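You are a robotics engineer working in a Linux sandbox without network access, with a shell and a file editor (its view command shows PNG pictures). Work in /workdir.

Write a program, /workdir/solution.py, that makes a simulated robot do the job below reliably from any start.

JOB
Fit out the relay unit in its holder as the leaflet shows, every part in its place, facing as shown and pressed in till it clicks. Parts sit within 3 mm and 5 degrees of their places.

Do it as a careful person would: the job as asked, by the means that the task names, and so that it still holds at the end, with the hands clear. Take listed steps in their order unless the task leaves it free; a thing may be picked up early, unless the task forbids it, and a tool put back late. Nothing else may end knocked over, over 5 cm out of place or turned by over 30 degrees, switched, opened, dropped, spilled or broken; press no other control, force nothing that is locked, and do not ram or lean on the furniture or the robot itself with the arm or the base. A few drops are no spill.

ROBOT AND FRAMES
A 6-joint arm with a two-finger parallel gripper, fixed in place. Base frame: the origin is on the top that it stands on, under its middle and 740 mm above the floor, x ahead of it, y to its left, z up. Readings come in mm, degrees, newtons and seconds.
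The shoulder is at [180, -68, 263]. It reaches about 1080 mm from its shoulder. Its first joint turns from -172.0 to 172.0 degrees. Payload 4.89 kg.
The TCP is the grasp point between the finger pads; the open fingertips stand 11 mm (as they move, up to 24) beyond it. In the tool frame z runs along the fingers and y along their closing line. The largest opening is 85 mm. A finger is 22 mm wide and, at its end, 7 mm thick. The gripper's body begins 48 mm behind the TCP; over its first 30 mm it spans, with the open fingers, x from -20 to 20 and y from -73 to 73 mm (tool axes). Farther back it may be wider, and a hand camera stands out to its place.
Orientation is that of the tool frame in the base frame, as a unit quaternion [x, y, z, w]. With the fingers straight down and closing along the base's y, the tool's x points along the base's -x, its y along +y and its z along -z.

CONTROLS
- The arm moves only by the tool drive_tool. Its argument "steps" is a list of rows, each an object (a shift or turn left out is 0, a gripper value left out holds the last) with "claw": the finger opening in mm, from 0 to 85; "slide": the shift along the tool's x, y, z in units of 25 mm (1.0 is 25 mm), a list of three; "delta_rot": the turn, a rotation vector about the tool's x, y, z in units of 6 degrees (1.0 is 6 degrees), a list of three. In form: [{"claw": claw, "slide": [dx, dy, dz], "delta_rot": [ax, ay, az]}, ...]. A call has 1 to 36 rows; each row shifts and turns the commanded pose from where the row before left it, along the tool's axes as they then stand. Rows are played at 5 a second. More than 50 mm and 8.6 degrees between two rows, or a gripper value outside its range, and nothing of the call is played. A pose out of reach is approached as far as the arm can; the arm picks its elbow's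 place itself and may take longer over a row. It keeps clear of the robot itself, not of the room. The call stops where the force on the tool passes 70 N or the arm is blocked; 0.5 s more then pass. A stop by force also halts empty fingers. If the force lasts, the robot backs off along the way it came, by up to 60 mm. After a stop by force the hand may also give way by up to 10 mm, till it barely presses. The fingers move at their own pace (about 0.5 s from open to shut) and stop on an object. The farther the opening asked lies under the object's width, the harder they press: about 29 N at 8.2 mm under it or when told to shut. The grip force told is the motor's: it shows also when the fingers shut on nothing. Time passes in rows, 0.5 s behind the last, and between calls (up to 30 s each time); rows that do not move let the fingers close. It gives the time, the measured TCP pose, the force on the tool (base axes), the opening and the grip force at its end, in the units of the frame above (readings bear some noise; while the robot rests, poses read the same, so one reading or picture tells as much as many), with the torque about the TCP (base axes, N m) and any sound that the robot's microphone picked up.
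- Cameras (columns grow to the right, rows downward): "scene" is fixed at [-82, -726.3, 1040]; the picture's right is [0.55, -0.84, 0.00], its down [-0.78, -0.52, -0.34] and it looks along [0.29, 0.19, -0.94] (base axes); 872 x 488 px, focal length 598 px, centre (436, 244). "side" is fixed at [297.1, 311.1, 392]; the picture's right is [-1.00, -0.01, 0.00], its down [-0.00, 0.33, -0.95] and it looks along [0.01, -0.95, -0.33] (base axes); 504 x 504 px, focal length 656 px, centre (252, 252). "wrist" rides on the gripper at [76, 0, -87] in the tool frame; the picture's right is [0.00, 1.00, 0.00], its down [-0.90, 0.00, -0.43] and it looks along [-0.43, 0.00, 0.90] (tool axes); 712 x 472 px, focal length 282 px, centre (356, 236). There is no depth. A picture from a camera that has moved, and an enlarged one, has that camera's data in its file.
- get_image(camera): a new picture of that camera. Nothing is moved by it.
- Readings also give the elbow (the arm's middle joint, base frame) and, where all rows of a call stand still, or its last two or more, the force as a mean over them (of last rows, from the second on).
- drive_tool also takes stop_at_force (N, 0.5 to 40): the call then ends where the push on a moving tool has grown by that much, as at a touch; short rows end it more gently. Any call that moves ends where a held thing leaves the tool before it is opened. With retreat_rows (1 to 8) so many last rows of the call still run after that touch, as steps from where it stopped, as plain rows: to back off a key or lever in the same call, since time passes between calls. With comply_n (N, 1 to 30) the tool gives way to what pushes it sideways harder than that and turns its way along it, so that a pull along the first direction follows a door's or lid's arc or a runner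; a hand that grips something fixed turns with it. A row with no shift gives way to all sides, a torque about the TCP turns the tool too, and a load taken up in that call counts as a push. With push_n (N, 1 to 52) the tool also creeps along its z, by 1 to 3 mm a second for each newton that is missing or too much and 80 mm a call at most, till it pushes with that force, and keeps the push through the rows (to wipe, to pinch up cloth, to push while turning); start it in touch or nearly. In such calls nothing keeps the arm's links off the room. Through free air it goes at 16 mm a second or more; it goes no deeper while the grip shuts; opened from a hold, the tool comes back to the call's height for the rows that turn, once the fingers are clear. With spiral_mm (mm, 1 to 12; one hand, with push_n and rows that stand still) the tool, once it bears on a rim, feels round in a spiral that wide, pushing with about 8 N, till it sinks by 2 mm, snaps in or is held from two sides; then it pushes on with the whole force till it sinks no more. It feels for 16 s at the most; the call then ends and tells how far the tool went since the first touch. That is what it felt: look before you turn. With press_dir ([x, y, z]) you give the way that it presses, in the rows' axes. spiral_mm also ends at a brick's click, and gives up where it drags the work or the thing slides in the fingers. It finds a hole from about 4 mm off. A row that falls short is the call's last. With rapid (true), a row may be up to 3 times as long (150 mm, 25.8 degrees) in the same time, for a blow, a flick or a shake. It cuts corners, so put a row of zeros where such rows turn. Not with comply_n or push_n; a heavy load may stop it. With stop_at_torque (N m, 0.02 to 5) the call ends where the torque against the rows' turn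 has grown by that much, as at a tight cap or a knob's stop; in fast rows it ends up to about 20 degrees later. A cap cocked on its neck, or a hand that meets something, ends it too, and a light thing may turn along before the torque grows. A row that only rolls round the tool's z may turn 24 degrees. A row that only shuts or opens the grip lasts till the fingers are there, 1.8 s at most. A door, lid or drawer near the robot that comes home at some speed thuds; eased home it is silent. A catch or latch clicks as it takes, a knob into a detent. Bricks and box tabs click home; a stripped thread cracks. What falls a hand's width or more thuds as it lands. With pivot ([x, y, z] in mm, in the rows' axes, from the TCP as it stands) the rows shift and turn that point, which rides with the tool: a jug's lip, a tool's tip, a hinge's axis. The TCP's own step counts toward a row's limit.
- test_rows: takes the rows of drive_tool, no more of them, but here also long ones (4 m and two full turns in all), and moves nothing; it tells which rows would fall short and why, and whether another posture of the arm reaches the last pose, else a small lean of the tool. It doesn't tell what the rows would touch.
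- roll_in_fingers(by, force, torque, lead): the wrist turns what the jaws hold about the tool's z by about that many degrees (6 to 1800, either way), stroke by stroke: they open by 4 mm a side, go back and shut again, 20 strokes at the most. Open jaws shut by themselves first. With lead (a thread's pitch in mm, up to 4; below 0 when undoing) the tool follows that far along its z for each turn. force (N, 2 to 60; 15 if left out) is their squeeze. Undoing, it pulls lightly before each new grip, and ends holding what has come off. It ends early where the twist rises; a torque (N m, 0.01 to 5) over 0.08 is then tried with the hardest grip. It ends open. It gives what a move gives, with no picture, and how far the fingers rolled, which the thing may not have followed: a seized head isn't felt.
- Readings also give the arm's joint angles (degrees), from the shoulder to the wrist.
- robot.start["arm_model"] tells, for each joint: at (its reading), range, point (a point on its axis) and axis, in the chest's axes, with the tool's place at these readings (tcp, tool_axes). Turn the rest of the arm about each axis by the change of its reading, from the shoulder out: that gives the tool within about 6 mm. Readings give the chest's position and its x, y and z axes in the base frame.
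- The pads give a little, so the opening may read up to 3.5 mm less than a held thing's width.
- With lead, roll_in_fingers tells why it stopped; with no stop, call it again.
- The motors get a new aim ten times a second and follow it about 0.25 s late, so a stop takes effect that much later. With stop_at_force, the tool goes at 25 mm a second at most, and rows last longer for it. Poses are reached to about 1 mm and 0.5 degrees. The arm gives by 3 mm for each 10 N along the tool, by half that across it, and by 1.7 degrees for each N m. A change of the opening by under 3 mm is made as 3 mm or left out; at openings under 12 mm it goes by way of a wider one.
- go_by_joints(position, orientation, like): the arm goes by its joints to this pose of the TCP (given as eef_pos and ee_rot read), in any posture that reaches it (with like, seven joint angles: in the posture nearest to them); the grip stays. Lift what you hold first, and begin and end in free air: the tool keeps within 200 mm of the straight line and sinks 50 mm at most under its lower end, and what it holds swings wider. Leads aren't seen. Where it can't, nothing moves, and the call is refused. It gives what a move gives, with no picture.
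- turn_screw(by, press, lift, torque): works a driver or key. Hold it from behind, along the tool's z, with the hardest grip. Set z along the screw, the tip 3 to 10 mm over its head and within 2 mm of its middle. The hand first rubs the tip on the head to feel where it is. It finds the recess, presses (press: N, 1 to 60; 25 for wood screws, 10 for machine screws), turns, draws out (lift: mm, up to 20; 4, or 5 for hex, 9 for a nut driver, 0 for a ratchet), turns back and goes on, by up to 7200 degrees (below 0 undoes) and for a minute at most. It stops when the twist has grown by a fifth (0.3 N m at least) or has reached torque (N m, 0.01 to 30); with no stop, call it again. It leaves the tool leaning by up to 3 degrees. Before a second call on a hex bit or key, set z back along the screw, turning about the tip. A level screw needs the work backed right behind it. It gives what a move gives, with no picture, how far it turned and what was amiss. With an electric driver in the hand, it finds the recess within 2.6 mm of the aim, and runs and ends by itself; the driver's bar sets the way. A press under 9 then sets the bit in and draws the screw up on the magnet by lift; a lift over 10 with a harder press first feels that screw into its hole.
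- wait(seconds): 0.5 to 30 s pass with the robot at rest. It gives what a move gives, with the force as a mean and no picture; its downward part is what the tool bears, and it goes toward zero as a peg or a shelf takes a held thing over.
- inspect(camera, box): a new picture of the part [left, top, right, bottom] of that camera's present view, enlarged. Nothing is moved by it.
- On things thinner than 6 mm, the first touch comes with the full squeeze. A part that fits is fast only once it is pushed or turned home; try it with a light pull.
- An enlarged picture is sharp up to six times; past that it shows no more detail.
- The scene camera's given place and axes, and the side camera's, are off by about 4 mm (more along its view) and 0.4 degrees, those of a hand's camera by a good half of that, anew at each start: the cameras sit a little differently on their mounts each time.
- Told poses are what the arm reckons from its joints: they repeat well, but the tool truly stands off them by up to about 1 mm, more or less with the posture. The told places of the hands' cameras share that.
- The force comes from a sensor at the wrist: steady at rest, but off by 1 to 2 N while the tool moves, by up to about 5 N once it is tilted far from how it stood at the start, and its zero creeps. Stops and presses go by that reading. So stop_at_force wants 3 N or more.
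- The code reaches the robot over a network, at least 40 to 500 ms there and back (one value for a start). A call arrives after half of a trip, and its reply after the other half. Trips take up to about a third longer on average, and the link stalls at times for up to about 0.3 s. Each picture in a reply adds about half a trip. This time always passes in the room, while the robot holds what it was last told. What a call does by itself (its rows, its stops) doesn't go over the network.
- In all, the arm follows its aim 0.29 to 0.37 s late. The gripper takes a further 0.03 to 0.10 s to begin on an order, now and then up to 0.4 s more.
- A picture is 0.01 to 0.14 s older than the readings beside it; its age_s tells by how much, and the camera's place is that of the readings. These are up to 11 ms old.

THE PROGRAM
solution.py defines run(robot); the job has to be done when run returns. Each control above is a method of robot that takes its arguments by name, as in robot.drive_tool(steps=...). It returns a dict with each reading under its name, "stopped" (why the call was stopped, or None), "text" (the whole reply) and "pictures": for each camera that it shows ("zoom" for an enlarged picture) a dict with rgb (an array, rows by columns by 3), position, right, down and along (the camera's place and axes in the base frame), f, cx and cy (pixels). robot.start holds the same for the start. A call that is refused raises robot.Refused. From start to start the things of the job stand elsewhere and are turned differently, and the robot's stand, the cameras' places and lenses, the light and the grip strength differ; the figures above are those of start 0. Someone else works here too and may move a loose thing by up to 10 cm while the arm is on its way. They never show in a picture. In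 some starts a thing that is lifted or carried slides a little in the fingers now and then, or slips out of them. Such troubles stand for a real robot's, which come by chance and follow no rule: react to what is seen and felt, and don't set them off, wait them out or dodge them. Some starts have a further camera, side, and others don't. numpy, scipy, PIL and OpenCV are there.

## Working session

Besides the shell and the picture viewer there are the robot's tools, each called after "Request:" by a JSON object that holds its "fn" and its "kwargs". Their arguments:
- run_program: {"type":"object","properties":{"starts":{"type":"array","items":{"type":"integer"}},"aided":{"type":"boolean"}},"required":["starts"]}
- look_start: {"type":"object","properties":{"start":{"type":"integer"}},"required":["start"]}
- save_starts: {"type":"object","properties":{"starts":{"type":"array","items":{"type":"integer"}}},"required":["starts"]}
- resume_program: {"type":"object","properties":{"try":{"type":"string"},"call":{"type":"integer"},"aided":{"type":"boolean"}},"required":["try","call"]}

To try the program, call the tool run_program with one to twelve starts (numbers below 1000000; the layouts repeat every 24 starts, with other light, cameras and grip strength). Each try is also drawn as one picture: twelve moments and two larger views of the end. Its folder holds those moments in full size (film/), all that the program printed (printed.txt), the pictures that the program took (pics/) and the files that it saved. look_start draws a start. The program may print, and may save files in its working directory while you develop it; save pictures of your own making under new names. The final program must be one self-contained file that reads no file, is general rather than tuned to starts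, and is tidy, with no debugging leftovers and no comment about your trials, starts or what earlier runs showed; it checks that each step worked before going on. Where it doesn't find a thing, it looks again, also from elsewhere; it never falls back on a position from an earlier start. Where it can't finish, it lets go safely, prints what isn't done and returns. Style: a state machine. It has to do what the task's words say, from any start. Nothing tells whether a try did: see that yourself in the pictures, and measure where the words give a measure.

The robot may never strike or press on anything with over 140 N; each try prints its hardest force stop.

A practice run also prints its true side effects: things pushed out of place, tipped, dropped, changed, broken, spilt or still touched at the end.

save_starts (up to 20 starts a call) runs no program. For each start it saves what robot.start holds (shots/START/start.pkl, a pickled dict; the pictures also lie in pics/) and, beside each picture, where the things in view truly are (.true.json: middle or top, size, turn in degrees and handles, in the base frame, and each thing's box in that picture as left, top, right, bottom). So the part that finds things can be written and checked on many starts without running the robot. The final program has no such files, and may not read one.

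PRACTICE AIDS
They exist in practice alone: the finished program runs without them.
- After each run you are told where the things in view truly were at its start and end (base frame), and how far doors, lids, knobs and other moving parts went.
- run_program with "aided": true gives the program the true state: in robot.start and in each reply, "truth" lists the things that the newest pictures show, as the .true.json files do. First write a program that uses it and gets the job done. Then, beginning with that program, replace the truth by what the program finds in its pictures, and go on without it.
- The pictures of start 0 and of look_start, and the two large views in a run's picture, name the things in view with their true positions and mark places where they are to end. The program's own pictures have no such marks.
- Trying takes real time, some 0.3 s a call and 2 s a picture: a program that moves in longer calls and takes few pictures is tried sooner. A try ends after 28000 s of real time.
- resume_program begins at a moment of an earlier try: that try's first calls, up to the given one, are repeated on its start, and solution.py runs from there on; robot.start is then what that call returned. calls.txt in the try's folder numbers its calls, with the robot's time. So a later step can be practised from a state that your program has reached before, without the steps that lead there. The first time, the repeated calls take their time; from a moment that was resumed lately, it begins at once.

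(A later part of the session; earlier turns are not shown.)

```bash
cd /workdir && ls && cat build.sh && wc -l src/* main.py && cat src/a_geometry.py src/b_things.py
```

```text
__pycache__
ba.pkl
ba.py
ba2.py
base_explore.py
board.pkl
build.sh
cal.pkl
dev_hooks.py
dots.pkl
fitboard.py
fitdims.py
fitparts.py
fitparts2.py
inhand.py
lg.py
lib.py
m0.npy
main.py
mont.py
old
parts0.pkl
parts1.pkl
pics
runs
shots
show.py
solution.py
src
start0
stats.py
stats2.py
t1.py
t10.py
t11.py
t12.py
t13.py
t14.py
t15.py
t16.py
t17.py
t18.py
t19.py
t2.py
t20.py
t21.py
t3.py
t4.py
t5.py
t6.py
t7.py
t8.py
t9.py
v
x_job.py
x_lift.py
x_survey.py
#!/bin/bash
# usage: build.sh main.py [final]
cd /workdir
if [ "$2" = final ]; then cat src/[a-e]_*.py $1 | grep -v '  # dev$' > solution.py
else cat src/[a-e]_*.py $1 dev_hooks.py > solution.py; fi
python3 -m py_compile solution.py && wc -l solution.py
  291 src/a_geometry.py
  170 src/b_things.py
  394 src/c_vision.py
  188 src/d_arm.py
  198 src/e_plan.py
  379 main.py
 1620 total
from copy import copy
from enum import Enum, auto
from functools import lru_cache
from itertools import islice, product

import cv2
import numpy as np
from scipy.spatial import ConvexHull
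from scipy.spatial.transform import Rotation


# --------------------------------------------------------------------------------------
# Poses (4 x 4 matrices; mm and degrees)
# --------------------------------------------------------------------------------------

UP = np.array([0.0, 0.0, 1.0])


def turn(vector):
    return Rotation.from_rotvec(np.asarray(vector, float), degrees=True).as_matrix()


def turn_of(matrix):
    return Rotation.from_matrix(matrix[:3, :3]).as_rotvec(degrees=True)


def pose(place=(0, 0, 0), axes=None):
    result = np.eye(4)
    result[:3, 3] = place
    if axes is not None:
        result[:3, :3] = axes
    return result


def flat_pose(x, y, z, yaw):
    return pose((x, y, z), turn((0, 0, yaw)))


def inverse(frame):
    return pose(-frame[:3, :3].T @ frame[:3, 3], frame[:3, :3].T)


def carry(frame, points):
    return np.asarray(points, float) @ frame[:3, :3].T + frame[:3, 3]


def shifted(frame, by):
    return pose(frame[:3, 3] + by, frame[:3, :3])


def unit(vectors):
    vectors = np.asarray(vectors, float)
    return vectors / np.maximum(np.linalg.norm(vectors, axis=-1, keepdims=True), 1e-9)


def heading(vector):
    return np.degrees(np.arctan2(vector[1], vector[0]))


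def wrapped(angle):
    return (angle + 180.0) % 360.0 - 180.0


def apart(a, b):
    """Distance and angle between two poses."""
    return np.linalg.norm(a[:3, 3] - b[:3, 3]), np.linalg.norm(turn_of(inverse(a) @ b))


# --------------------------------------------------------------------------------------
# Shapes: unions of convex solids, with the edges and faces that a camera sees of them
# --------------------------------------------------------------------------------------

def rectangle(width, depth, x=0.0, y=0.0):
    return np.array([(-1, -1), (1, -1), (1, 1), (-1, 1)]) * (width / 2, depth / 2) + (x, y)


def keyed(width, depth, cut, x=0.0, y=0.0):
    """A rectangle with its two rear corners cut off."""
    w, d = width / 2, depth / 2
    outline = [(-w, -d), (w, -d), (w, d - cut), (w - cut, d), (cut - w, d), (-w, d - cut)]
    return np.array(outline) + (x, y)


def circle(diameter, x=0.0, y=0.0, corners=24):
    angles = np.arange(corners) * 2 * np.pi / corners
    return np.c_[np.cos(angles), np.sin(angles)] * diameter / 2 + (x, y)


class Solid:
    """An upright convex prism; fillet is the radius of its edges. A faint one seldom shows."""

    def __init__(self, outline, bottom, top, paint, fillet=0.0, top_outline=None, faint=False):
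        n = len(outline)
        upper = outline if top_outline is None else top_outline
        self.paint, self.fillet, self.faint = paint, fillet, faint
        self.corners = np.r_[np.c_[outline, np.full(n, bottom)], np.c_[upper, np.full(n, top)]]
        self.faces = [list(range(n))[::-1], list(range(n, 2 * n))]
        self.faces += [[i, (i + 1) % n, n + (i + 1) % n, n + i] for i in range(n)]
        rings = [self.corners[face] for face in self.faces]
        self.normals = unit([np.cross(r[1] - r[0], r[2] - r[1]) for r in rings])
        self.offsets = np.array([normal @ r[0] for normal, r in zip(self.normals, rings)])
        self.edges = []
        for i in range(n):
            j = (i + 1) % n
            self.edges += [(i, j, 0, 2 + i), (n + i, n + j, 1, 2 + i), (j, n + j, 2 + i, 2 + j)]

    def depth(self, points):
        """How far the points lie inside (below zero: at least that far outside)."""
        return -(points @ self.normals.T - self.offsets).max(axis=-1)

    def hides(self, eye, points, margin):
        """Which points lie behind this solid, grown by margin, as seen from eye."""
        if self.paint == "tinted":
            return np.zeros(len(points), bool)
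        start = self.normals @ eye - self.offsets - margin
        rate = (points - eye) @ self.normals.T
        rate = np.where(np.abs(rate) < 1e-9, 1e-9, rate)
        along = -start / rate
        enter = np.where(rate < 0, along, 0.0).max(axis=1)
        leave = np.where(rate > 0, along, 1.0).min(axis=1)
        return enter < np.minimum(leave, 1.0)


class Mark:
    """A flat patch on a face: a label, a hole, a screw head."""

    def __init__(self, corners, normal, paint, faint=False):
        self.corners, self.normal = np.array(corners, float), np.array(normal, float)
        self.paint, self.faint = paint, faint


def top_mark(outline, z, paint):
    return Mark(np.c_[outline, np.full(len(outline), z)], UP, paint)


def front_mark(outline, y, paint):
    return Mark(np.c_[outline[:, 0], np.full(len(outline), y), outline[:, 1]], (0, -1, 0), paint)


def spots_on(corners, spacing):
    """Points spread evenly over a flat convex polygon, clear of its rim."""
    middle = corners.mean(axis=0)
    along = unit(corners[1] - corners[0])
    normal = unit(np.cross(along, corners[2] - corners[1]))
    axes = np.array([along, np.cross(normal, along)])
    flat = (corners - middle) @ axes.T
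    ticks = []
    for low, high in zip(flat.min(axis=0), flat.max(axis=0)):
        count = max(1, round((high - low) / spacing))
        ticks.append(low + (high - low) * (np.arange(count) + 0.5) / count)
    grid = np.stack(np.meshgrid(*ticks), axis=-1).reshape(-1, 2)
    inside = [cv2.pointPolygonTest(flat.astype(np.float32), tuple(spot), True) > 0.5 for spot in grid]
    return middle + grid[inside] @ axes


class Shape:
    """Solids and marks, sampled along their edges and over their faces."""

    def __init__(self, solids, marks=(), spacing=1.0, faces=True):
        self.solids, self.marks = list(solids), list(marks)
        self.corners = np.concatenate([solid.corners for solid in self.solids])
        self.cores = np.array([solid.corners.mean(axis=0) for solid in self.solids])
        self.middle = (self.corners.min(axis=0) + self.corners.max(axis=0)) / 2
        self.radius = np.linalg.norm(self.corners - self.middle, axis=1).max()
        self.sample_edges(spacing)
        if faces:
            self.sample_faces(3 * spacing)

    def sample_edges(self, spacing):
        lines = []
        for number, solid in enumerate(self.solids):
            for i, j, a, b in solid.edges:
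                lines.append((solid.corners[i], solid.corners[j], solid.normals[a], solid.normals[b],
                              (solid.fillet, number, solid.faint)))
        for mark in self.marks:
            for a, b in zip(mark.corners, np.roll(mark.corners, -1, axis=0)):
                lines.append((a, b, mark.normal, mark.normal, (0.0, -1, mark.faint)))
        rows = []
        for a, b, left, right, traits in lines:
            length = np.linalg.norm(b - a)
            count, rim = max(1, int(length / spacing)), min(0.5, (traits[0] + 0.3) / length)
            for t in rim + (1 - 2 * rim) * (np.arange(count) + 0.5) / count:
                rows.append(np.r_[a + (b - a) * t, (b - a) / length, left, right, traits])
        rows = np.array(rows)
        self.points, self.runs, self.left, self.right = (rows[:, k:k + 3] for k in (0, 3, 6, 9))
        self.fillets, self.owners, self.faint = rows[:, 12], rows[:, 13].astype(int), rows[:, 14] > 0
        self.bend = np.sum(self.left * self.right, axis=1)

    def sample_faces(self, spacing):
        rows = []
        for mark in self.marks:
            rows += [(spot, mark.normal, -1, mark.paint) for spot in spots_on(mark.corners, spacing)
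                     if not mark.faint]
        marked = np.array([row[0] for row in rows]).reshape(-1, 3)
        for number, solid in enumerate(self.solids):
            for face, normal in zip(solid.faces, solid.normals):
                rows += [(spot, normal, number, solid.paint) for spot in spots_on(solid.corners[face], spacing)
                         if not solid.faint and np.all(np.linalg.norm(marked - spot, axis=1) > spacing)]
        self.spots, self.facing, self.spot_owners, self.paints = (np.array(column) for column in zip(*rows))

    def hidden(self, eye, points, owners):
        result = np.zeros(len(points), bool)
        for number, solid in enumerate(self.solids):
            result |= solid.hides(eye, points, -0.04) & (owners != number)
        return result

    def seen_edges(self, eye):
        """Index, place and 'is on the outline' of the edge samples that show from eye."""
        sight = unit(eye - self.points)
        left, right = np.sum(sight * self.left, axis=1), np.sum(sight * self.right, axis=1)
        outline = (left > 0) != (right > 0)
        crease = (np.minimum(left, right) > 0.12) & (self.bend < 0.9)
        mark = (self.owners < 0) & (left > 0.25)
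        middle = unit(self.left + self.right)
        grazing = unit(np.cross(sight, self.runs))
        grazing *= np.sign(np.sum(grazing * middle, axis=1))[:, None]
        core = self.points - self.fillets[:, None] * (self.left + self.right) / (1 + self.bend)[:, None]
        points = core + self.fillets[:, None] * np.where(outline[:, None], grazing, middle)
        index = np.flatnonzero(outline | crease | mark)
        index = index[~self.hidden(eye, self.points[index], self.owners[index])]
        return index, points[index], outline[index]

    def seen_spots(self, eye):
        """Index of the face samples that show from eye."""
        index = np.flatnonzero(np.sum(unit(eye - self.spots) * self.facing, axis=1) > 0.3)
        return index[~self.hidden(eye, self.spots[index], self.spot_owners[index])]


def resting_poses(shape):
    """The poses in which the shape rests on a level floor, its middle over the origin."""
    hull, found = ConvexHull(shape.corners), []
    for *down, offset in hull.equations:
        height = -(shape.middle @ down + offset)
        touching = shape.corners[np.abs(shape.corners @ down + offset) < 0.3]
        axes = Rotation.align_vectors([-UP], [down])[0].as_matrix()
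        foot = cv2.convexHull(((touching - shape.middle) @ axes.T)[:, :2].astype(np.float32))
        if cv2.pointPolygonTest(foot, (0, 0), True) > 0.5 and all(rest[2, :3] @ down > -0.99 for rest in found):
            found.append(pose(height * UP - axes @ shape.middle, axes))
    return found


def gap(first, second, enough=10.0):
    """The room between two (place, shape), told up to 'enough'; below zero they overlap."""
    least = enough
    for (place, shape), (other_place, other) in ((first, second), (second, first)):
        points = carry(inverse(other_place) @ place, np.r_[shape.points, shape.cores])
        low, high = other.corners.min(axis=0) - enough, other.corners.max(axis=0) + enough
        points = points[np.all((points > low) & (points < high), axis=1)]
        if len(points):
            least = min(least, *(-solid.depth(points).max() for solid in other.solids))
    return least


def lowest(place, shape):
    return carry(place, shape.corners)[:, 2].min()


class Relief:
    """A map of how high things stand over the table round a centre, a cell to the millimetre."""

    HALF = 800

    def __init__(self, centre, bodies):
        self.corner = np.rint(centre[:2]) - self.HALF
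        self.heights = np.zeros((2 * self.HALF, 2 * self.HALF), np.float32)
        for place, shape in bodies:
            for solid in shape.solids:
                self.add(place, solid)

    def add(self, place, solid):
        columns, rows = self.cells(carry(place, solid.corners))
        window = np.s_[columns.min():columns.max() + 1, rows.min():rows.max() + 1]
        feet = np.moveaxis(np.mgrid[window], 0, -1) + self.corner - place[:2, 3]
        normals = solid.normals @ place[:3, :3].T
        rising = normals[:, 2] >= 0
        levels = (solid.offsets - feet @ normals[:, :2].T) / np.where(rising, 1, -1) / (np.abs(normals[:, 2]) + 1e-6)
        top, bottom = levels[..., rising].min(axis=-1), levels[..., ~rising].max(axis=-1)
        self.heights[window] = np.maximum(self.heights[window], np.where(top >= bottom, top + place[2, 3], 0))

    def cells(self, points):
        cells = np.clip(np.rint(points[..., :2] - self.corner), 0, 2 * self.HALF - 1).astype(int)
        return cells[..., 0], cells[..., 1]

    def at(self, points):
        return self.heights[self.cells(points)]

    def widened(self, margin):
        """The same map, with everything wider by the margin all round."""
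        result = copy(self)
        result.heights = cv2.dilate(self.heights, cv2.getStructuringElement(cv2.MORPH_ELLIPSE, (2 * margin + 1,) * 2))
        return result


# --------------------------------------------------------------------------------------
# The parts, the board and the order of the leaflet
# A part's frame stands under its foot; x runs along the board, y to the board's rear.
# --------------------------------------------------------------------------------------

TRAY_FLOOR = 4.0
BOARD_TOP = 19.5
SOCKET_FLOOR = 20.75
SOCKET_RIM = 27.0
RAIL_TOP = 31.0


class Kind:
    """A kind of part. body is the box (x, y, z ranges) that the jaws may take it by, period
    the turn about z after which its outline repeats, and rack the height of what it stands in.
    rests are the ways in which it can lie on a floor."""

    def __init__(self, name, shape, body, period=360, rack=0.0):
        self.name, self.shape, self.rack = name, shape, rack
        body, foot = np.array(body, float), shape.corners[shape.corners[:, 2] == 0]
        column = np.c_[np.maximum(foot.min(axis=0), body[:, 0]), np.minimum(foot.max(axis=0), body[:, 1])]
        column[2] = 0, body[2, 1]
        self.boxes = body, body, column
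        self.spins = [flat_pose(0, 0, 0, angle) for angle in range(0, 360, period)]
        self.upright, self.rests = pose(rack * UP), []
        for rest in map(self.levelled, resting_poses(shape)):
            if all(rest[2, :3] @ other[2, :3] < 0.99 for other in self.rests):
                self.rests.append(rest)

    def turned_like(self, place, other):
        """Of the places that look the same as this one, that which is turned most like the other."""
        return max((place @ spin for spin in self.spins), key=lambda same: np.sum(same[:3, :3] * other[:3, :3]))

    def levelled(self, place):
        """Of the places that look the same as this one, that whose x is most nearly level."""
        return min((place @ spin for spin in self.spins), key=lambda same: round(abs(same[2, 0]), 2))


def relay(paint):
    shape = Shape([Solid(keyed(12.7, 29, 4), 0, 6.2, "black"),
                   Solid(rectangle(12.6, 25, 0, -2), 6.2, 26.5, paint, 0.8),
                   Solid(rectangle(10.1, 5.7, 0, -11.1), 26.5, 27, "white")])
    return Kind(paint + " relay", shape, [(-6.3, 6.3), (-14.5, 10.5), (6.2, 26.5)])


def block(name, width, poles, paint):
    places = (np.arange(poles) - (poles - 1) / 2) * 7.6
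    holes = [front_mark(rectangle(4.6, 6.2, x, 13.7), -7.46, "black") for x in places]
    screws = [top_mark(circle(4.0, x, 1.3, 12), 23.9, "steel") for x in places]
    shape = Shape([Solid(keyed(width, 10.8, 3.9), 0, 6.5, paint),
                   Solid(rectangle(width - 0.2, 14.9), 6.5, 23.6, paint, 0.8)], holes + screws)
    return Kind(name, shape, [(0.1 - width / 2, width / 2 - 0.1), (-7.45, 7.45), (6.5, 23.6)])


def fuse(paint):
    blades = [Solid(rectangle(5.2, 0.8, x), 0, 6.5, "steel", faint=True) for x in (-4.6, 4.6)]
    shape = Shape([Solid(rectangle(19, 5.4), 6.5, 19, paint, 0.8)] + blades, spacing=0.5)
    return Kind(paint + " fuse", shape, [(-9.5, 9.5), (-2.7, 2.7), (6.5, 19)], 180, 3.0)


def processor():
    shape = Shape([Solid(keyed(36, 10, 4), 0, 6.9, "black"),
                   Solid(rectangle(43.8, 23.9), 6.9, 8.4, "blue", 0.2),
                   Solid(rectangle(30.9, 21, -4.4), 8.4, 17.1, "steel", 0.8),
                   Solid(rectangle(5.3, 7.9, 17.2), 8.4, 10.5, "black", 0.6)])
    return Kind("processor module", shape, [(-19.85, 11.05), (-10.5, 10.5), (8.4, 17.1)])


def buzzer():
    shape = Shape([Solid(circle(15.8, corners=12), 0, 6.5, "black"),
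                   Solid(circle(23), 6.5, 17.75, "cream"),
                   Solid(circle(23), 17.75, 18.75, "cream", top_outline=circle(21))],
                  [top_mark(circle(3.7, corners=12), 18.75, "black")])
    return Kind("buzzer", shape, [(-11.5, 11.5), (-11.5, 11.5), (6.5, 17.75)], 2)


def heat_sink():
    fins = [Solid(rectangle(1.5, 24.1, (i - 3.5) * 4.06), 8.3, 26.2, "grey", 0.3) for i in range(8)]
    shape = Shape([Solid(rectangle(26, 18), 0, 5, "grey"),
                   Solid(rectangle(29.8, 24.1), 5, 8.3, "grey", 0.3)] + fins)
    return Kind("heat sink", shape, [(-15, 15), (-12, 12), (5, 26.2)], 180)


def guard():
    inside = [Mark(np.c_[rectangle(128.5, 40.8), np.full(4, 16.3 + side * z)], side * UP, "tinted", faint=True)
              for side, z in product((1, -1), (-16.3, 14.3))]
    shape = Shape([Solid(rectangle(132.5, 44.8), 0, 32.6, "tinted", 0.3)], inside, spacing=2.0)
    return Kind("relay guard", shape, [(-66.25, 66.25), (-22.4, 22.4), (0, 32.6)], 180)


ORANGE_RELAY, BLUE_RELAY = relay("orange"), relay("blue")
TERMINAL, SUPPLY = block("terminal block", 31, 4, "green"), block("supply block", 17, 2, "grey")
YELLOW_FUSE, RED_FUSE = fuse("yellow"), fuse("red")
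PROCESSOR, BUZZER, HEAT_SINK, GUARD = processor(), buzzer(), heat_sink(), guard()


class Step:
    """One part of the leaflet: its kind, its seat in the board's frame, and its socket's height."""

    def __init__(self, name, kind, x, y, z=SOCKET_FLOOR, mouth=SOCKET_RIM):
        self.name, self.kind, self.seat, self.mouth = name, kind, pose((x, y, z)), mouth


STEPS = [Step("K1", ORANGE_RELAY, -80, 37), Step("K2", BLUE_RELAY, -48, 37),
         Step("K3", BLUE_RELAY, -16, 37), Step("K4", ORANGE_RELAY, 16, 37),
         Step("U1", PROCESSOR, -64, -10),
         Step("F1", YELLOW_FUSE, -2, -9), Step("F2", RED_FUSE, 34, -9),
         Step("B1", BUZZER, 82, -9), Step("U2", HEAT_SINK, 76, 37),
         Step("X1", TERMINAL, -75, -46), Step("X2", TERMINAL, -20, -46), Step("X3", SUPPLY, 60, -46),
         Step("rails", GUARD, -32, 37, BOARD_TOP, RAIL_TOP)]


def board_sockets():
    sockets = [(keyed(18.5, 34.7, 5.7, x, 37), SOCKET_RIM, "white") for x in (-80, -48, -16, 16)]
    sockets += [(keyed(41.7, 15.7, 5.7, -64, -10), SOCKET_RIM, "white"),
                (rectangle(31.8, 23.7, 76, 37), 25.5, "white"),
                (circle(22, 82, -9, 12), 26.55, "white"),
                (keyed(22.7, 16.7, 5.7, 60, -46), SOCKET_RIM, "white")]
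    sockets += [(keyed(36.7, 16.7, 5.7, x, -46), SOCKET_RIM, "green") for x in (-75, -20)]
    sockets += [(rectangle(20, 6.9, x, -9), SOCKET_RIM, "black") for x in (-2, 34)]
    solids = [Solid(outline, BOARD_TOP, top, paint) for outline, top, paint in sockets]
    for x in (-92.75, 28.75):
        solids += [Solid(rectangle(4.6, 39.2, x, 37), BOARD_TOP, 28, "black"),
                   Solid(rectangle(4.6, 39.2, x, 37), 28, RAIL_TOP, "black", top_outline=rectangle(2, 36, x, 37))]
    return solids


BOARD = Shape(board_sockets(), spacing=1.5)
HOLDER = Solid(rectangle(228, 140), 0, BOARD_TOP - 0.2, "steel")
BOARD_AFAR = Shape(board_sockets() + [Solid(rectangle(212, 121), 0, BOARD_TOP, "green"), HOLDER], spacing=3.0)
BOARD_BODY = Shape(board_sockets() + [HOLDER, Solid(rectangle(240, 154), 0, 5, "steel")], spacing=3.0, faces=False)
TRAY_AFAR = Shape([Solid(rectangle(200, 250), 0, 12, "white")], spacing=6.0)
TRAY = Shape([Solid(rectangle(200, 250), 0, TRAY_FLOOR, "white")]
             + [Solid(rectangle(6, 250, x), 0, 12, "white") for x in (-97, 97)]
             + [Solid(rectangle(200, 6, 0, y), 0, 12, "white") for y in (-122, 122)], spacing=4.0, faces=False)
FUSE_STAND = Shape([Solid(rectangle(83.5, 27.7), 0, 3.2, "black", 0.5)]
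                   + [Solid(rectangle(25.2, 12, x), 3.2, 9.6, "black") for x in (-25, 25)], spacing=1.5)
LEAFLET_FOOT = Shape([Solid(rectangle(420, 14, 0, 7), 0, 3, "white")], spacing=2.0)
LEAFLET = Shape([Solid(rectangle(470, 220, 0, 95), 0, 275, "white", top_outline=rectangle(470, 50, 0, 145))],
                spacing=10.0, faces=False)


# --------------------------------------------------------------------------------------
# The hand, in the tool frame
# --------------------------------------------------------------------------------------

CAMERA_ON_TOOL = pose((75.67, 0.06, -86.94), turn((0, -25.5, 0)) @ turn((0, 0, 90)))
WIDEST = 85


def fingertip(opening):
    """How far the fingertips stand beyond the TCP."""
    return np.sqrt(57.5 ** 2 - (opening / 2 - 5.6) ** 2) - 33.0


@lru_cache(maxsize=None)
def hand_shape(opening):
    tip, half = fingertip(opening), opening / 2
    solids = [Solid(rectangle(40, 146), -78, -54, "black"), Solid(circle(86, corners=8), -200, -72, "black"),
              Solid(rectangle(76, 50, 63), -112, -62, "black")]
    for side in (-1, 1):
        def section(width, inner, outer):
            return rectangle(width, outer - inner, 0, side * (inner + outer) / 2)
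        solids += [Solid(section(22, half, half + 7.5), tip - 37.5, tip, "black"),
                   Solid(section(16, half + 7, half + 14), tip - 37.5, tip - 11, "black"),
                   Solid(section(40, min(half, 16), 73), -54, tip - 37.5, "black",
                         top_outline=section(38, half + 2, half + 24))]
    return Shape(solids, spacing=3.0)
```

```bash
cd /workdir && cat src/c_vision.py
```

```text
# --------------------------------------------------------------------------------------
# Pictures, and fitting a shape to their edges
# --------------------------------------------------------------------------------------

EDGE_NOISE = 0.3

# Each paint: its palest and its fullest tint as (log R/G, log B/G), the scatter about them,
# and its least and greatest brightness as a log ratio to the picture's bright parts.
PAINTS = {
    "orange": ((0.22, -0.16), (0.75, -0.75), 0.12, -1.3, 1.0),
    "red": ((0.40, -0.02), (1.80, -0.12), 0.14, -1.3, 1.0),
    "yellow": ((0.08, -0.45), (0.22, -2.20), 0.13, -1.3, 1.0),
    "green": ((-0.22, -0.16), (-1.10, -0.75), 0.10, -1.6, 1.0),
    "blue": ((-0.12, 0.20), (-0.85, 0.80), 0.10, -1.7, 1.0),
    "cream": ((0.02, -0.07), (0.05, -0.13), 0.035, -0.7, 1.0),
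    "tinted": ((-0.07, 0.02), (-0.20, 0.06), 0.035, -0.9, 0.4),
    "grey": ((0.00, 0.01), (-0.04, 0.06), 0.05, -1.6, -0.1),
    "steel": ((0.00, 0.00), (-0.04, 0.03), 0.07, -2.0, 1.0),
    "white": ((0.00, 0.00), (0.02, -0.06), 0.09, -0.5, 1.0),
    "black": ((0.00, 0.00), (-0.05, 0.05), 0.15, -4.0, -1.0),
}


def camera_pose(picture):
    axes = np.c_[picture["right"], picture["down"], picture["along"]]
    return pose(picture["position"], Rotation.from_matrix(axes).as_matrix())


def sample(image, pixels):
    x, y = (np.atleast_2d(pixels[..., k] - 0.5).astype(np.float32) for k in (0, 1))
    values = cv2.remap(image, x, y, cv2.INTER_LINEAR, borderMode=cv2.BORDER_REPLICATE)
    return values.reshape(pixels.shape[:-1] + image.shape[2:])


class View:
    """A picture and its camera. blockers are (place, shape) that may hide what is sought."""

    def __init__(self, picture, mount=None, cast=(0.0, 0.0), blockers=()):
        self.rgb, self.cast = picture["rgb"], np.array(cast)
        self.bright = np.log(np.percentile(self.rgb[::3, ::3].max(axis=2), 90) + 8.0)
        self.tone = cv2.GaussianBlur(np.sqrt(self.rgb.astype(np.float32) + 4), (0, 0), 0.8)
        grain = np.median(np.linalg.norm(self.tone[::3, 2::3] - self.tone[::3, :-2:3], axis=2))
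        self.faint = max(0.2, 3 * grain)
        self.told = camera_pose(picture)
        self.frame = self.told if mount is None else self.told @ mount
        self.focal, self.centre = picture["f"], np.array([picture["cx"], picture["cy"]], float)
        self.size = np.array(self.rgb.shape[1::-1], float)
        self.blockers = list(blockers)

    @property
    def eye(self):
        return self.frame[:3, 3]

    def local(self, points):
        return (points - self.eye) @ self.frame[:3, :3]

    def project(self, points):
        local = self.local(points)
        return local[..., :2] / np.maximum(local[..., 2:], 1e-3) * self.focal + self.centre

    def shows(self, points, margin=0.8):
        """Which points lie in the picture and behind no blocker."""
        pixels = self.project(points)
        result = np.all((pixels > 4) & (pixels < self.size - 4), axis=1)
        for place, shape in self.blockers:
            back = inverse(place)
            eye, near = carry(back, self.eye), carry(back, points)
            for solid in shape.solids:
                if solid.depth(eye) < -margin:
                    result &= ~solid.hides(eye, near, margin)
        return result

    def clear(self):
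        """A mask of the picture, 255 where no blocker stands."""
        mask = np.full(self.rgb.shape[:2], 255, np.uint8)
        for place, shape in self.blockers:
            for solid in shape.solids:
                corners = carry(place, solid.corners)
                if self.local(corners)[:, 2].min() > 5:
                    cv2.fillConvexPoly(mask, cv2.convexHull(self.project(corners).astype(np.int32)), 0)
        return mask

    def tints(self, colours):
        logs = np.log(colours.astype(np.float32) + 8)
        return logs[..., ::2] - logs[..., 1:2] - self.cast, logs.max(axis=-1) - self.bright

    def likeness(self, colours, paint):
        """How much each colour looks like the paint, from 0 to 1."""
        pale, full, scatter, darkest, brightest = PAINTS[paint]
        tints, light = self.tints(colours)
        tints, span = tints - pale, np.subtract(full, pale)
        share = np.clip(tints @ span / (span @ span), 0, 1)
        off = np.linalg.norm(tints - share[..., None] * span, axis=-1) / (scatter * (1 + share * np.linalg.norm(span)))
        beyond = np.maximum(np.maximum(darkest - light, light - brightest), 0) / 0.15
        return np.exp(-0.5 * (off ** 2 + beyond ** 2)).astype(np.float32)

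    def edge_samples(self, shape, place):
        """Places, picture normals and weights of the shape's edge samples in this picture."""
        index, points, outline = shape.seen_edges(carry(inverse(place), self.eye))
        points, runs = carry(place, points), shape.runs[index] @ place[:3, :3].T
        runs = unit(self.project(points + 0.1 * runs) - self.project(points))
        weights = np.where(outline | (shape.owners[index] < 0), 1.0, 0.3) * np.where(shape.faint[index], 0.2, 1.0)
        keep = self.shows(points)
        return points[keep], np.c_[-runs[:, 1], runs[:, 0]][keep], weights[keep]

    def edge_misses(self, shape, place, reach):
        """For each edge sample: its place, the way that moves it across its edge in the picture,
        how far it lies off the picture's nearest edge (mm), that edge's strength, and a weight."""
        points, normals, weights = self.edge_samples(shape, place)
        if not len(points):
            return points, points, weights, weights, weights
        local, pixels = self.local(points), self.project(points)
        scale = self.focal / local[:, 2]
        span = max(2.0, reach * np.median(scale))
        steps = np.arange(-span - 1.5, span + 1.6, 0.5)
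        line = pixels[:, None] + normals[:, None] * steps[None, :, None]
        runs = np.c_[normals[:, 1], -normals[:, 0]][:, None]
        profile = sum(sample(self.tone, line + runs * shift) for shift in (-2, 0, 2)) / 3
        slope, steps = np.linalg.norm(profile[:, 4:] - profile[:, :-4], axis=2), steps[3:-3]
        before, here, after = slope[:, :-2], slope[:, 1:-1], slope[:, 2:]
        peak = (here >= before) & (here > after) & (here > self.faint)
        merit = peak * np.minimum(here, 1.5) * np.exp(-0.5 * (steps / (0.6 * span)) ** 2)
        best = np.arange(len(points)), merit.argmax(axis=1)
        before, here, after = before[best], here[best], after[best]
        offset = steps[best[1]] + 0.25 * (before - after) / np.minimum(before - 2 * here + after, -1e-6)
        strength = np.where(merit[best] > 0, np.minimum(here, 1.0), 0.0)
        pulls = np.c_[normals, -np.sum(normals * local[:, :2], axis=1) / local[:, 2]] @ self.frame[:3, :3].T
        return points, pulls, np.where(strength > 0, -offset / scale, 0.0), strength, weights

    def support(self, shape, place):
        """The share of the shape's edges that the picture bears out, and how many there are."""
        points, _, misses, strength, weights = self.edge_misses(shape, place, 0.6)
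        if not len(points):
            return 0.0, 0.0
        allowed = np.maximum(0.3, 1.0 * self.local(points)[:, 2] / self.focal)
        borne = np.minimum(strength / (2 * self.faint), 1.0) * np.exp(-0.5 * (misses / allowed) ** 4)
        return np.average(borne, weights=weights), weights.sum()

    def paint_match(self, shape, place):
        """How well the picture's colours are those of the shape's faces, and how many show."""
        index = shape.seen_spots(carry(inverse(place), self.eye))
        index = index[self.shows(carry(place, shape.spots[index]))]
        if not len(index):
            return 0.0, 0.0
        colours, paints = sample(self.rgb, self.project(carry(place, shape.spots[index]))), shape.paints[index]
        groups = [self.likeness(colours[paints == paint], paint) for paint in np.unique(paints)]
        return np.average([g.mean() for g in groups], weights=[len(g) ** 0.5 for g in groups]), len(index)


def motion_rows(points, pulls, about):
    """How each miss grows with a shift (mm) and a turn (degrees) in the frame 'about'."""
    levers = np.radians(np.cross(points - about[:3, 3], pulls))
    return np.c_[pulls @ about[:3, :3], levers @ about[:3, :3]]


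def robust_step(rows, misses, weights, state, spread, reach):
    """The step that best cancels the misses, while the state keeps within its spread of zero."""
    step = np.zeros(len(state))
    for _ in range(5):
        trust = weights / (1 + ((misses + rows @ step) / (0.3 * reach)) ** 2) / EDGE_NOISE ** 2
        normal = rows.T @ (rows * trust[:, None]) + np.diag(spread ** -2.0)
        step = -np.linalg.solve(normal, rows.T @ (trust * misses) + state / spread ** 2)
    return step


def moved(place, state, about):
    return about @ pose(state[:3], turn(state[3:6])) @ inverse(about) @ place


def fit(views, shape, place, spread, reaches, about=None):
    """The place near the given one where the shape's edges best meet those of the pictures.
    spread says how far it may be off, along and about the axes of 'about' (or its own)."""
    about = place if about is None else about
    state, spread = np.zeros(6), np.array(spread, float)
    for reach in reaches:
        found = [view.edge_misses(shape, moved(place, state, about), reach) for view in views]
        points, pulls, misses, strength, weights = (np.concatenate(column) for column in zip(*found))
        rows = motion_rows(points, pulls, shifted(about, about[:3, :3] @ state[:3]))
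        state += robust_step(rows, misses, strength * weights, state, spread, reach)
    return moved(place, state, about)


def support(views, shape, place):
    shares, counts = np.array([view.support(shape, place) for view in views]).T
    return float(shares @ counts / max(counts.sum(), 20.0))


def paint_match(views, shape, place):
    shares, counts = np.array([view.paint_match(shape, place) for view in views]).T
    return float(shares @ counts / max(counts.sum(), 1.0))


def merit(views, shape, place):
    """From 0 to 1: how surely the pictures show the shape at this place."""
    return support(views, shape, place) * (0.25 + 0.75 * paint_match(views, shape, place))


class Sweep:
    """Searches a level area for shapes, on a grid of places and turns. The pictures are laid
    onto the level of each edge and face that a shape shows from above."""

    DIRECTIONS = 8

    def __init__(self, views, centre, half_size, cell, reach):
        self.views, self.centre, self.cell = views, centre, cell
        self.inner = np.ceil(np.array(half_size) / cell).astype(int)
        self.border = int(reach / cell) + 2
        self.size = 2 * (self.inner + self.border) + 1
        self.maps, self.soft = {}, {}
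        for view, fineness in product(views, (1, 2)):
            blur = 0.4 * cell / fineness * view.focal / np.linalg.norm(view.eye - centre[:3, 3])
            self.soft[view, fineness] = cv2.GaussianBlur(np.dstack([view.rgb, view.clear()]), (0, 0), max(blur, 0.5))

    def laid(self, view, level, fineness):
        """The picture and the mask of what it shows, on the grid at this level."""
        step = self.cell / fineness
        corner = -(self.inner + self.border) * self.cell
        size = tuple(int(n) for n in self.size * fineness)
        origin = view.local(carry(self.centre, (*corner, 0)) * (1, 1, 0) + UP * level * self.cell)
        axes = view.frame[:3, :3].T @ self.centre[:3, :2] * step
        lens = np.array([[view.focal, 0, view.centre[0] - 0.5], [0, view.focal, view.centre[1] - 0.5], [0, 0, 1]])
        laid = cv2.warpPerspective(self.soft[view, fineness], lens @ np.c_[axes, origin], size, flags=cv2.INTER_LINEAR | cv2.WARP_INVERSE_MAP)
        return laid[..., :3], cv2.erode(laid[..., 3], np.ones((3, 3))) > 250

    def blend(self, layers):
        total = sum(layer * shown for layer, shown in layers)
        count = sum(shown.astype(np.float32) for _, shown in layers)
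        return np.where(count > 0, total / np.maximum(count, 1), 0.2).astype(np.float32)

    def edge_maps(self, level):
        if level not in self.maps:
            layers = []
            for view in self.views:
                colours, shown = self.laid(view, level, 2)
                tone = np.sqrt(colours.astype(np.float32) + 4)
                dx, dy = cv2.Sobel(tone, -1, 1, 0, scale=0.25), cv2.Sobel(tone, -1, 0, 1, scale=0.25)
                xx, xy, yy = ((a * b).sum(axis=2) for a, b in ((dx, dx), (dx, dy), (dy, dy)))
                slope = np.sqrt(xx + yy)
                strength, doubled = slope ** 2 / (slope ** 2 + 0.5), np.arctan2(2 * xy, xx - yy)
                responses = [strength * np.maximum(np.cos(doubled - 2 * np.pi * k / self.DIRECTIONS), 0) ** 2
                             for k in range(self.DIRECTIONS)]
                layers.append((np.array([cv2.dilate(r, np.ones((3, 3)))[::2, ::2] for r in responses]), shown[::2, ::2]))
            self.maps[level] = self.blend(layers)
        return self.maps[level]

    def paint_map(self, level, paint):
        if (level, paint) not in self.maps:
            layers = [self.laid(view, level, 1) for view in self.views]
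            self.maps[level, paint] = self.blend([(view.likeness(colours, paint), shown)
                                                  for view, (colours, shown) in zip(self.views, layers)])
        return self.maps[level, paint]

    def mean_over(self, points, maps):
        """For each place on the grid, the mean of the maps at the points set off from it."""
        width, height = 2 * self.inner + 1
        total = np.zeros((height, width), np.float32)
        for (x, y), layer in zip(np.rint(points[:, :2] / self.cell).astype(int) + self.border, maps):
            total += layer[y:y + height, x:x + width]
        return total / len(points)

    def best(self, shape, rest, count, turns=(0, 360), apart_by=None):
        """The likeliest (score, place) of the shape, lying as in 'rest' but for a shift and a yaw."""
        above = carry(inverse(rest), carry(rest, shape.middle) + 3000 * UP)
        index, points, _ = shape.seen_edges(above)
        points, runs = carry(rest, points), shape.runs[index] @ rest[:3, :3].T
        level = np.flatnonzero((np.abs(runs[:, 2]) < 0.65) & ~shape.faint[index])
        level = level[::1 + len(level) // 90]
        points, runs = points[level], runs[level]
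        index = shape.seen_spots(above)
        index = index[::1 + len(index) // 90]
        spots = carry(rest, shape.spots[index])
        edges = [self.edge_maps(round(z / self.cell)) for z in points[:, 2]]
        paints = [self.paint_map(round(z / self.cell), paint) for z, paint in zip(spots[:, 2], shape.paints[index])]
        scores, yaws = 0.0, 0.0
        for yaw in np.arange(*turns, min(10.0, np.degrees(1.5 * self.cell / shape.radius))):
            spin = turn((0, 0, yaw))
            normals = np.rint((heading(spin @ runs.T) + 90) * self.DIRECTIONS / 180).astype(int) % self.DIRECTIONS
            score = self.mean_over(points @ spin.T, [maps[k] for maps, k in zip(edges, normals)])
            score *= 0.25 + 0.75 * self.mean_over(spots @ spin.T, paints)
            scores, yaws = np.maximum(score, scores), np.where(score > scores, yaw, yaws)
        found = []
        for _ in range(count):
            row, column = np.unravel_index(scores.argmax(), scores.shape)
            x, y = (np.array([column, row]) - self.inner) * self.cell
            place = self.centre @ flat_pose(x, y, -self.centre[2, 3], yaws[row, column]) @ rest
            found.append((float(scores[row, column]), place))
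            cv2.circle(scores, (int(column), int(row)), int((apart_by or 0.5 * shape.radius) / self.cell), 0, -1)
        return found


def pinpoint(views, shape, guess, within, turned_by=10, spins=(0,)):
    """The merit and place of a shape that rests near the guess, or is spun from it by one of spins."""
    middle = carry(guess, shape.middle) * (1, 1, 0)
    sweep = Sweep(views, pose(middle), (within, within), max(0.8, shape.radius / 50), 1.1 * shape.radius)
    roughs = [rough for spin in spins
              for _, rough in sweep.best(shape, shifted(guess, -middle), 3, (spin - turned_by, spin + turned_by), 2.0)]
    places = [fit(views, shape, rough, (1.5, 1.5, 0.4, 0.3, 0.3, 3), (1.0, 0.7, 0.5), pose(carry(rough, shape.middle)))
              for rough in [guess] + roughs]
    return max(((merit(views, shape, place), place) for place in places), key=lambda option: option[0])


def locate(views, kind, near):
    """The merit and place of a part within 20 mm of a point, however it lies or leans. The
    first picture, from above, gives likely turns; the others tell how far off it is."""
    shape, steps = kind.shape, np.arange(70) + 0.5
    sweep = Sweep(views[:1], pose(near * (1, 1, 0)), (20, 20), max(1.0, shape.radius / 25), 1.1 * shape.radius)
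    tilts = [turn((np.degrees(np.arccos(1 - 2 * step / len(steps))), 0, 0)) @ turn((0, 0, 137.5 * step)) for step in steps]
    guesses = [guess for axes in [rest[:3, :3] for rest in [kind.upright, *kind.rests]] + tilts
               for guess in sweep.best(shape, pose(near[2] * UP - axes @ shape.middle, axes), 1)]
    found = []
    for _, guess in sorted(guesses, key=lambda guess: -guess[0])[:24]:
        middle = carry(guess, shape.middle)
        sight = (views[0].eye - middle) / (views[0].eye - middle)[2]
        guess = max((shifted(guess, (height - middle[2]) * sight) for height in np.arange(2, 42 + shape.radius, 2)),
                    key=lambda place: merit(views[1:], shape, place) + 0.3 * paint_match(views[1:], shape, place))
        for reaches in ((3.0, 2.0, 1.5), (1.5, 1.0, 0.7, 0.5)):
            guess = fit(views, shape, guess, (2, 2, 2, 6, 6, 6), reaches, pose(carry(guess, shape.middle)))
        found.append((merit(views, shape, guess) + 0.02 * guess[2, 2], guess))
    return max(found, key=lambda option: option[0])


def nought_side(view, place):
    """On which side of a fuse's top the nought of its rating stands: 1 for its right, -1 for
    its left, and 0 where the picture doesn't tell."""
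    x, y = np.meshgrid(np.arange(-45, 46) / 10, np.arange(-26, 27) / 10)
    top = carry(place, np.dstack([x, y, np.full(x.shape, 19.0)]))
    if unit(view.eye - top[26, 45]) @ place[:3, 2] < 0.35 or view.shows(top.reshape(-1, 3)).mean() < 0.8:
        return 0
    colours = sample(view.rgb, view.project(top)).astype(np.float32) + 4
    ink = colours.min(axis=2) / colours.max(axis=2)
    ring = (np.hypot(x / 1.6, y / 2.4) < 1) & (np.hypot(x / 0.65, y / 1.6) > 1)
    match = cv2.matchTemplate(ink, cv2.GaussianBlur(ring.astype(np.float32), (0, 0), 2)[6:-6, 28:-28], cv2.TM_CCOEFF_NORMED)
    left, right = match[:, :20].max(), match[:, -20:].max()
    return int(np.sign(right - left)) if max(left, right) > 0.55 and abs(right - left) > 0.15 else 0


def clutter(view, points):
    """How unevenly the picture looks along a grid of points; a bare table gives next to nothing."""
    if not view.shows(points.reshape(-1, 3)).all():
        return np.inf
    tone = sample(view.tone, view.project(points))
    return max(np.percentile(np.linalg.norm(np.diff(tone, axis=axis), axis=2), 99.5) for axis in (0, 1))


def find_in_hand(view, shape, tool, gripped):
    """The support and place of a held shape that was at 'gripped' on the tool. Between the
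    pads it may have sagged and tilted, and, less likely, have slid sideways."""
    closing = tool[:3, 1]
    level = unit(np.cross(closing, UP))
    pads = pose(carry(tool, (0, 0, 18)), np.c_[level, closing, np.cross(level, closing)])
    options = []
    for grid, enough in ((([0], range(0, 8), (0, -5, 5)), 0.55), ((range(-4, 5, 2), range(-2, 16, 2), range(-36, 37, 6)), 0)):
        for aside, sag, tilt in product(*grid):
            guess = moved(tool @ gripped, np.array([aside, 0, -sag, 0, tilt, 0]), pads)
            place = fit([view], shape, guess, (0.08, 0.7, 1.0, 0.7, 1.5, 1.5), (1.0, 0.6), pads)
            share = support([view], shape, place)
            options.append((share - 0.04 * abs(aside) - 0.004 * abs(sag) - 0.004 * abs(tilt), share, place))
        _, share, place = max(options, key=lambda option: option[0])
        if share > enough:
            break
    return share, place


def calibrate(views, board):
    """Fits the board's place and the hand camera's true seat together; returns both. Each
    picture also gets a small shift of its own, for the arm's error in that posture."""
    sightings = []
    for view in views:
        rough = Sweep([view], board, (10, 10), 1.5, 110).best(BOARD, np.eye(4), 1, (-4, 4))[0][1]
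        sightings.append(fit([view], BOARD, rough, (3, 3, 4, 0.3, 0.3, 2), (2.0, 1.5, 1.0, 0.7)))
    board = flat_pose(*sightings[0][:2, 3], 0, np.median([wrapped(heading(s[:3, 0]) - heading(board[:3, 0]))
                                                          for s in sightings]) + heading(board[:3, 0]))
    shifts = [carry(board, BOARD.middle) - carry(sighting, BOARD.middle) for sighting in sightings]
    state = np.r_[np.zeros(12), np.ravel(shifts)]
    spread = np.r_[10, 10, 0.7, 0.1, 0.1, 3, 3, 3, 3, 0.2, 0.2, 0.2, np.full(3 * len(views), 0.15)]
    for reach in (1.5, 1.0, 0.7, 0.5):
        place, mount, found = moved(board, state, board), pose(state[6:9], turn(state[9:12])), []
        for k, view in enumerate(views):
            view.frame = shifted(view.told @ mount, state[12 + 3 * k:15 + 3 * k])
            points, pulls, misses, strength, weights = view.edge_misses(BOARD, place, reach)
            own = np.kron(np.eye(len(views))[k], -pulls)
            rows = np.c_[motion_rows(points, pulls, place), -motion_rows(points, pulls, view.frame), own]
            found.append((rows, misses, strength * weights))
        state += robust_step(*(np.concatenate(column) for column in zip(*found)), state, spread, reach)
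    return moved(board, state, board), pose(state[6:9], turn(state[9:12]))


def colour_cast(view, trays):
    """The tint that the camera gives to the trays' plain grey."""
    spots = np.concatenate([carry(tray, TRAY_AFAR.spots[TRAY_AFAR.facing[:, 2] > 0.5]) for tray in trays])
    tints, _ = view.tints(sample(view.rgb, view.project(spots[view.shows(spots)])))
    return view.cast + np.median(tints, axis=0)
```

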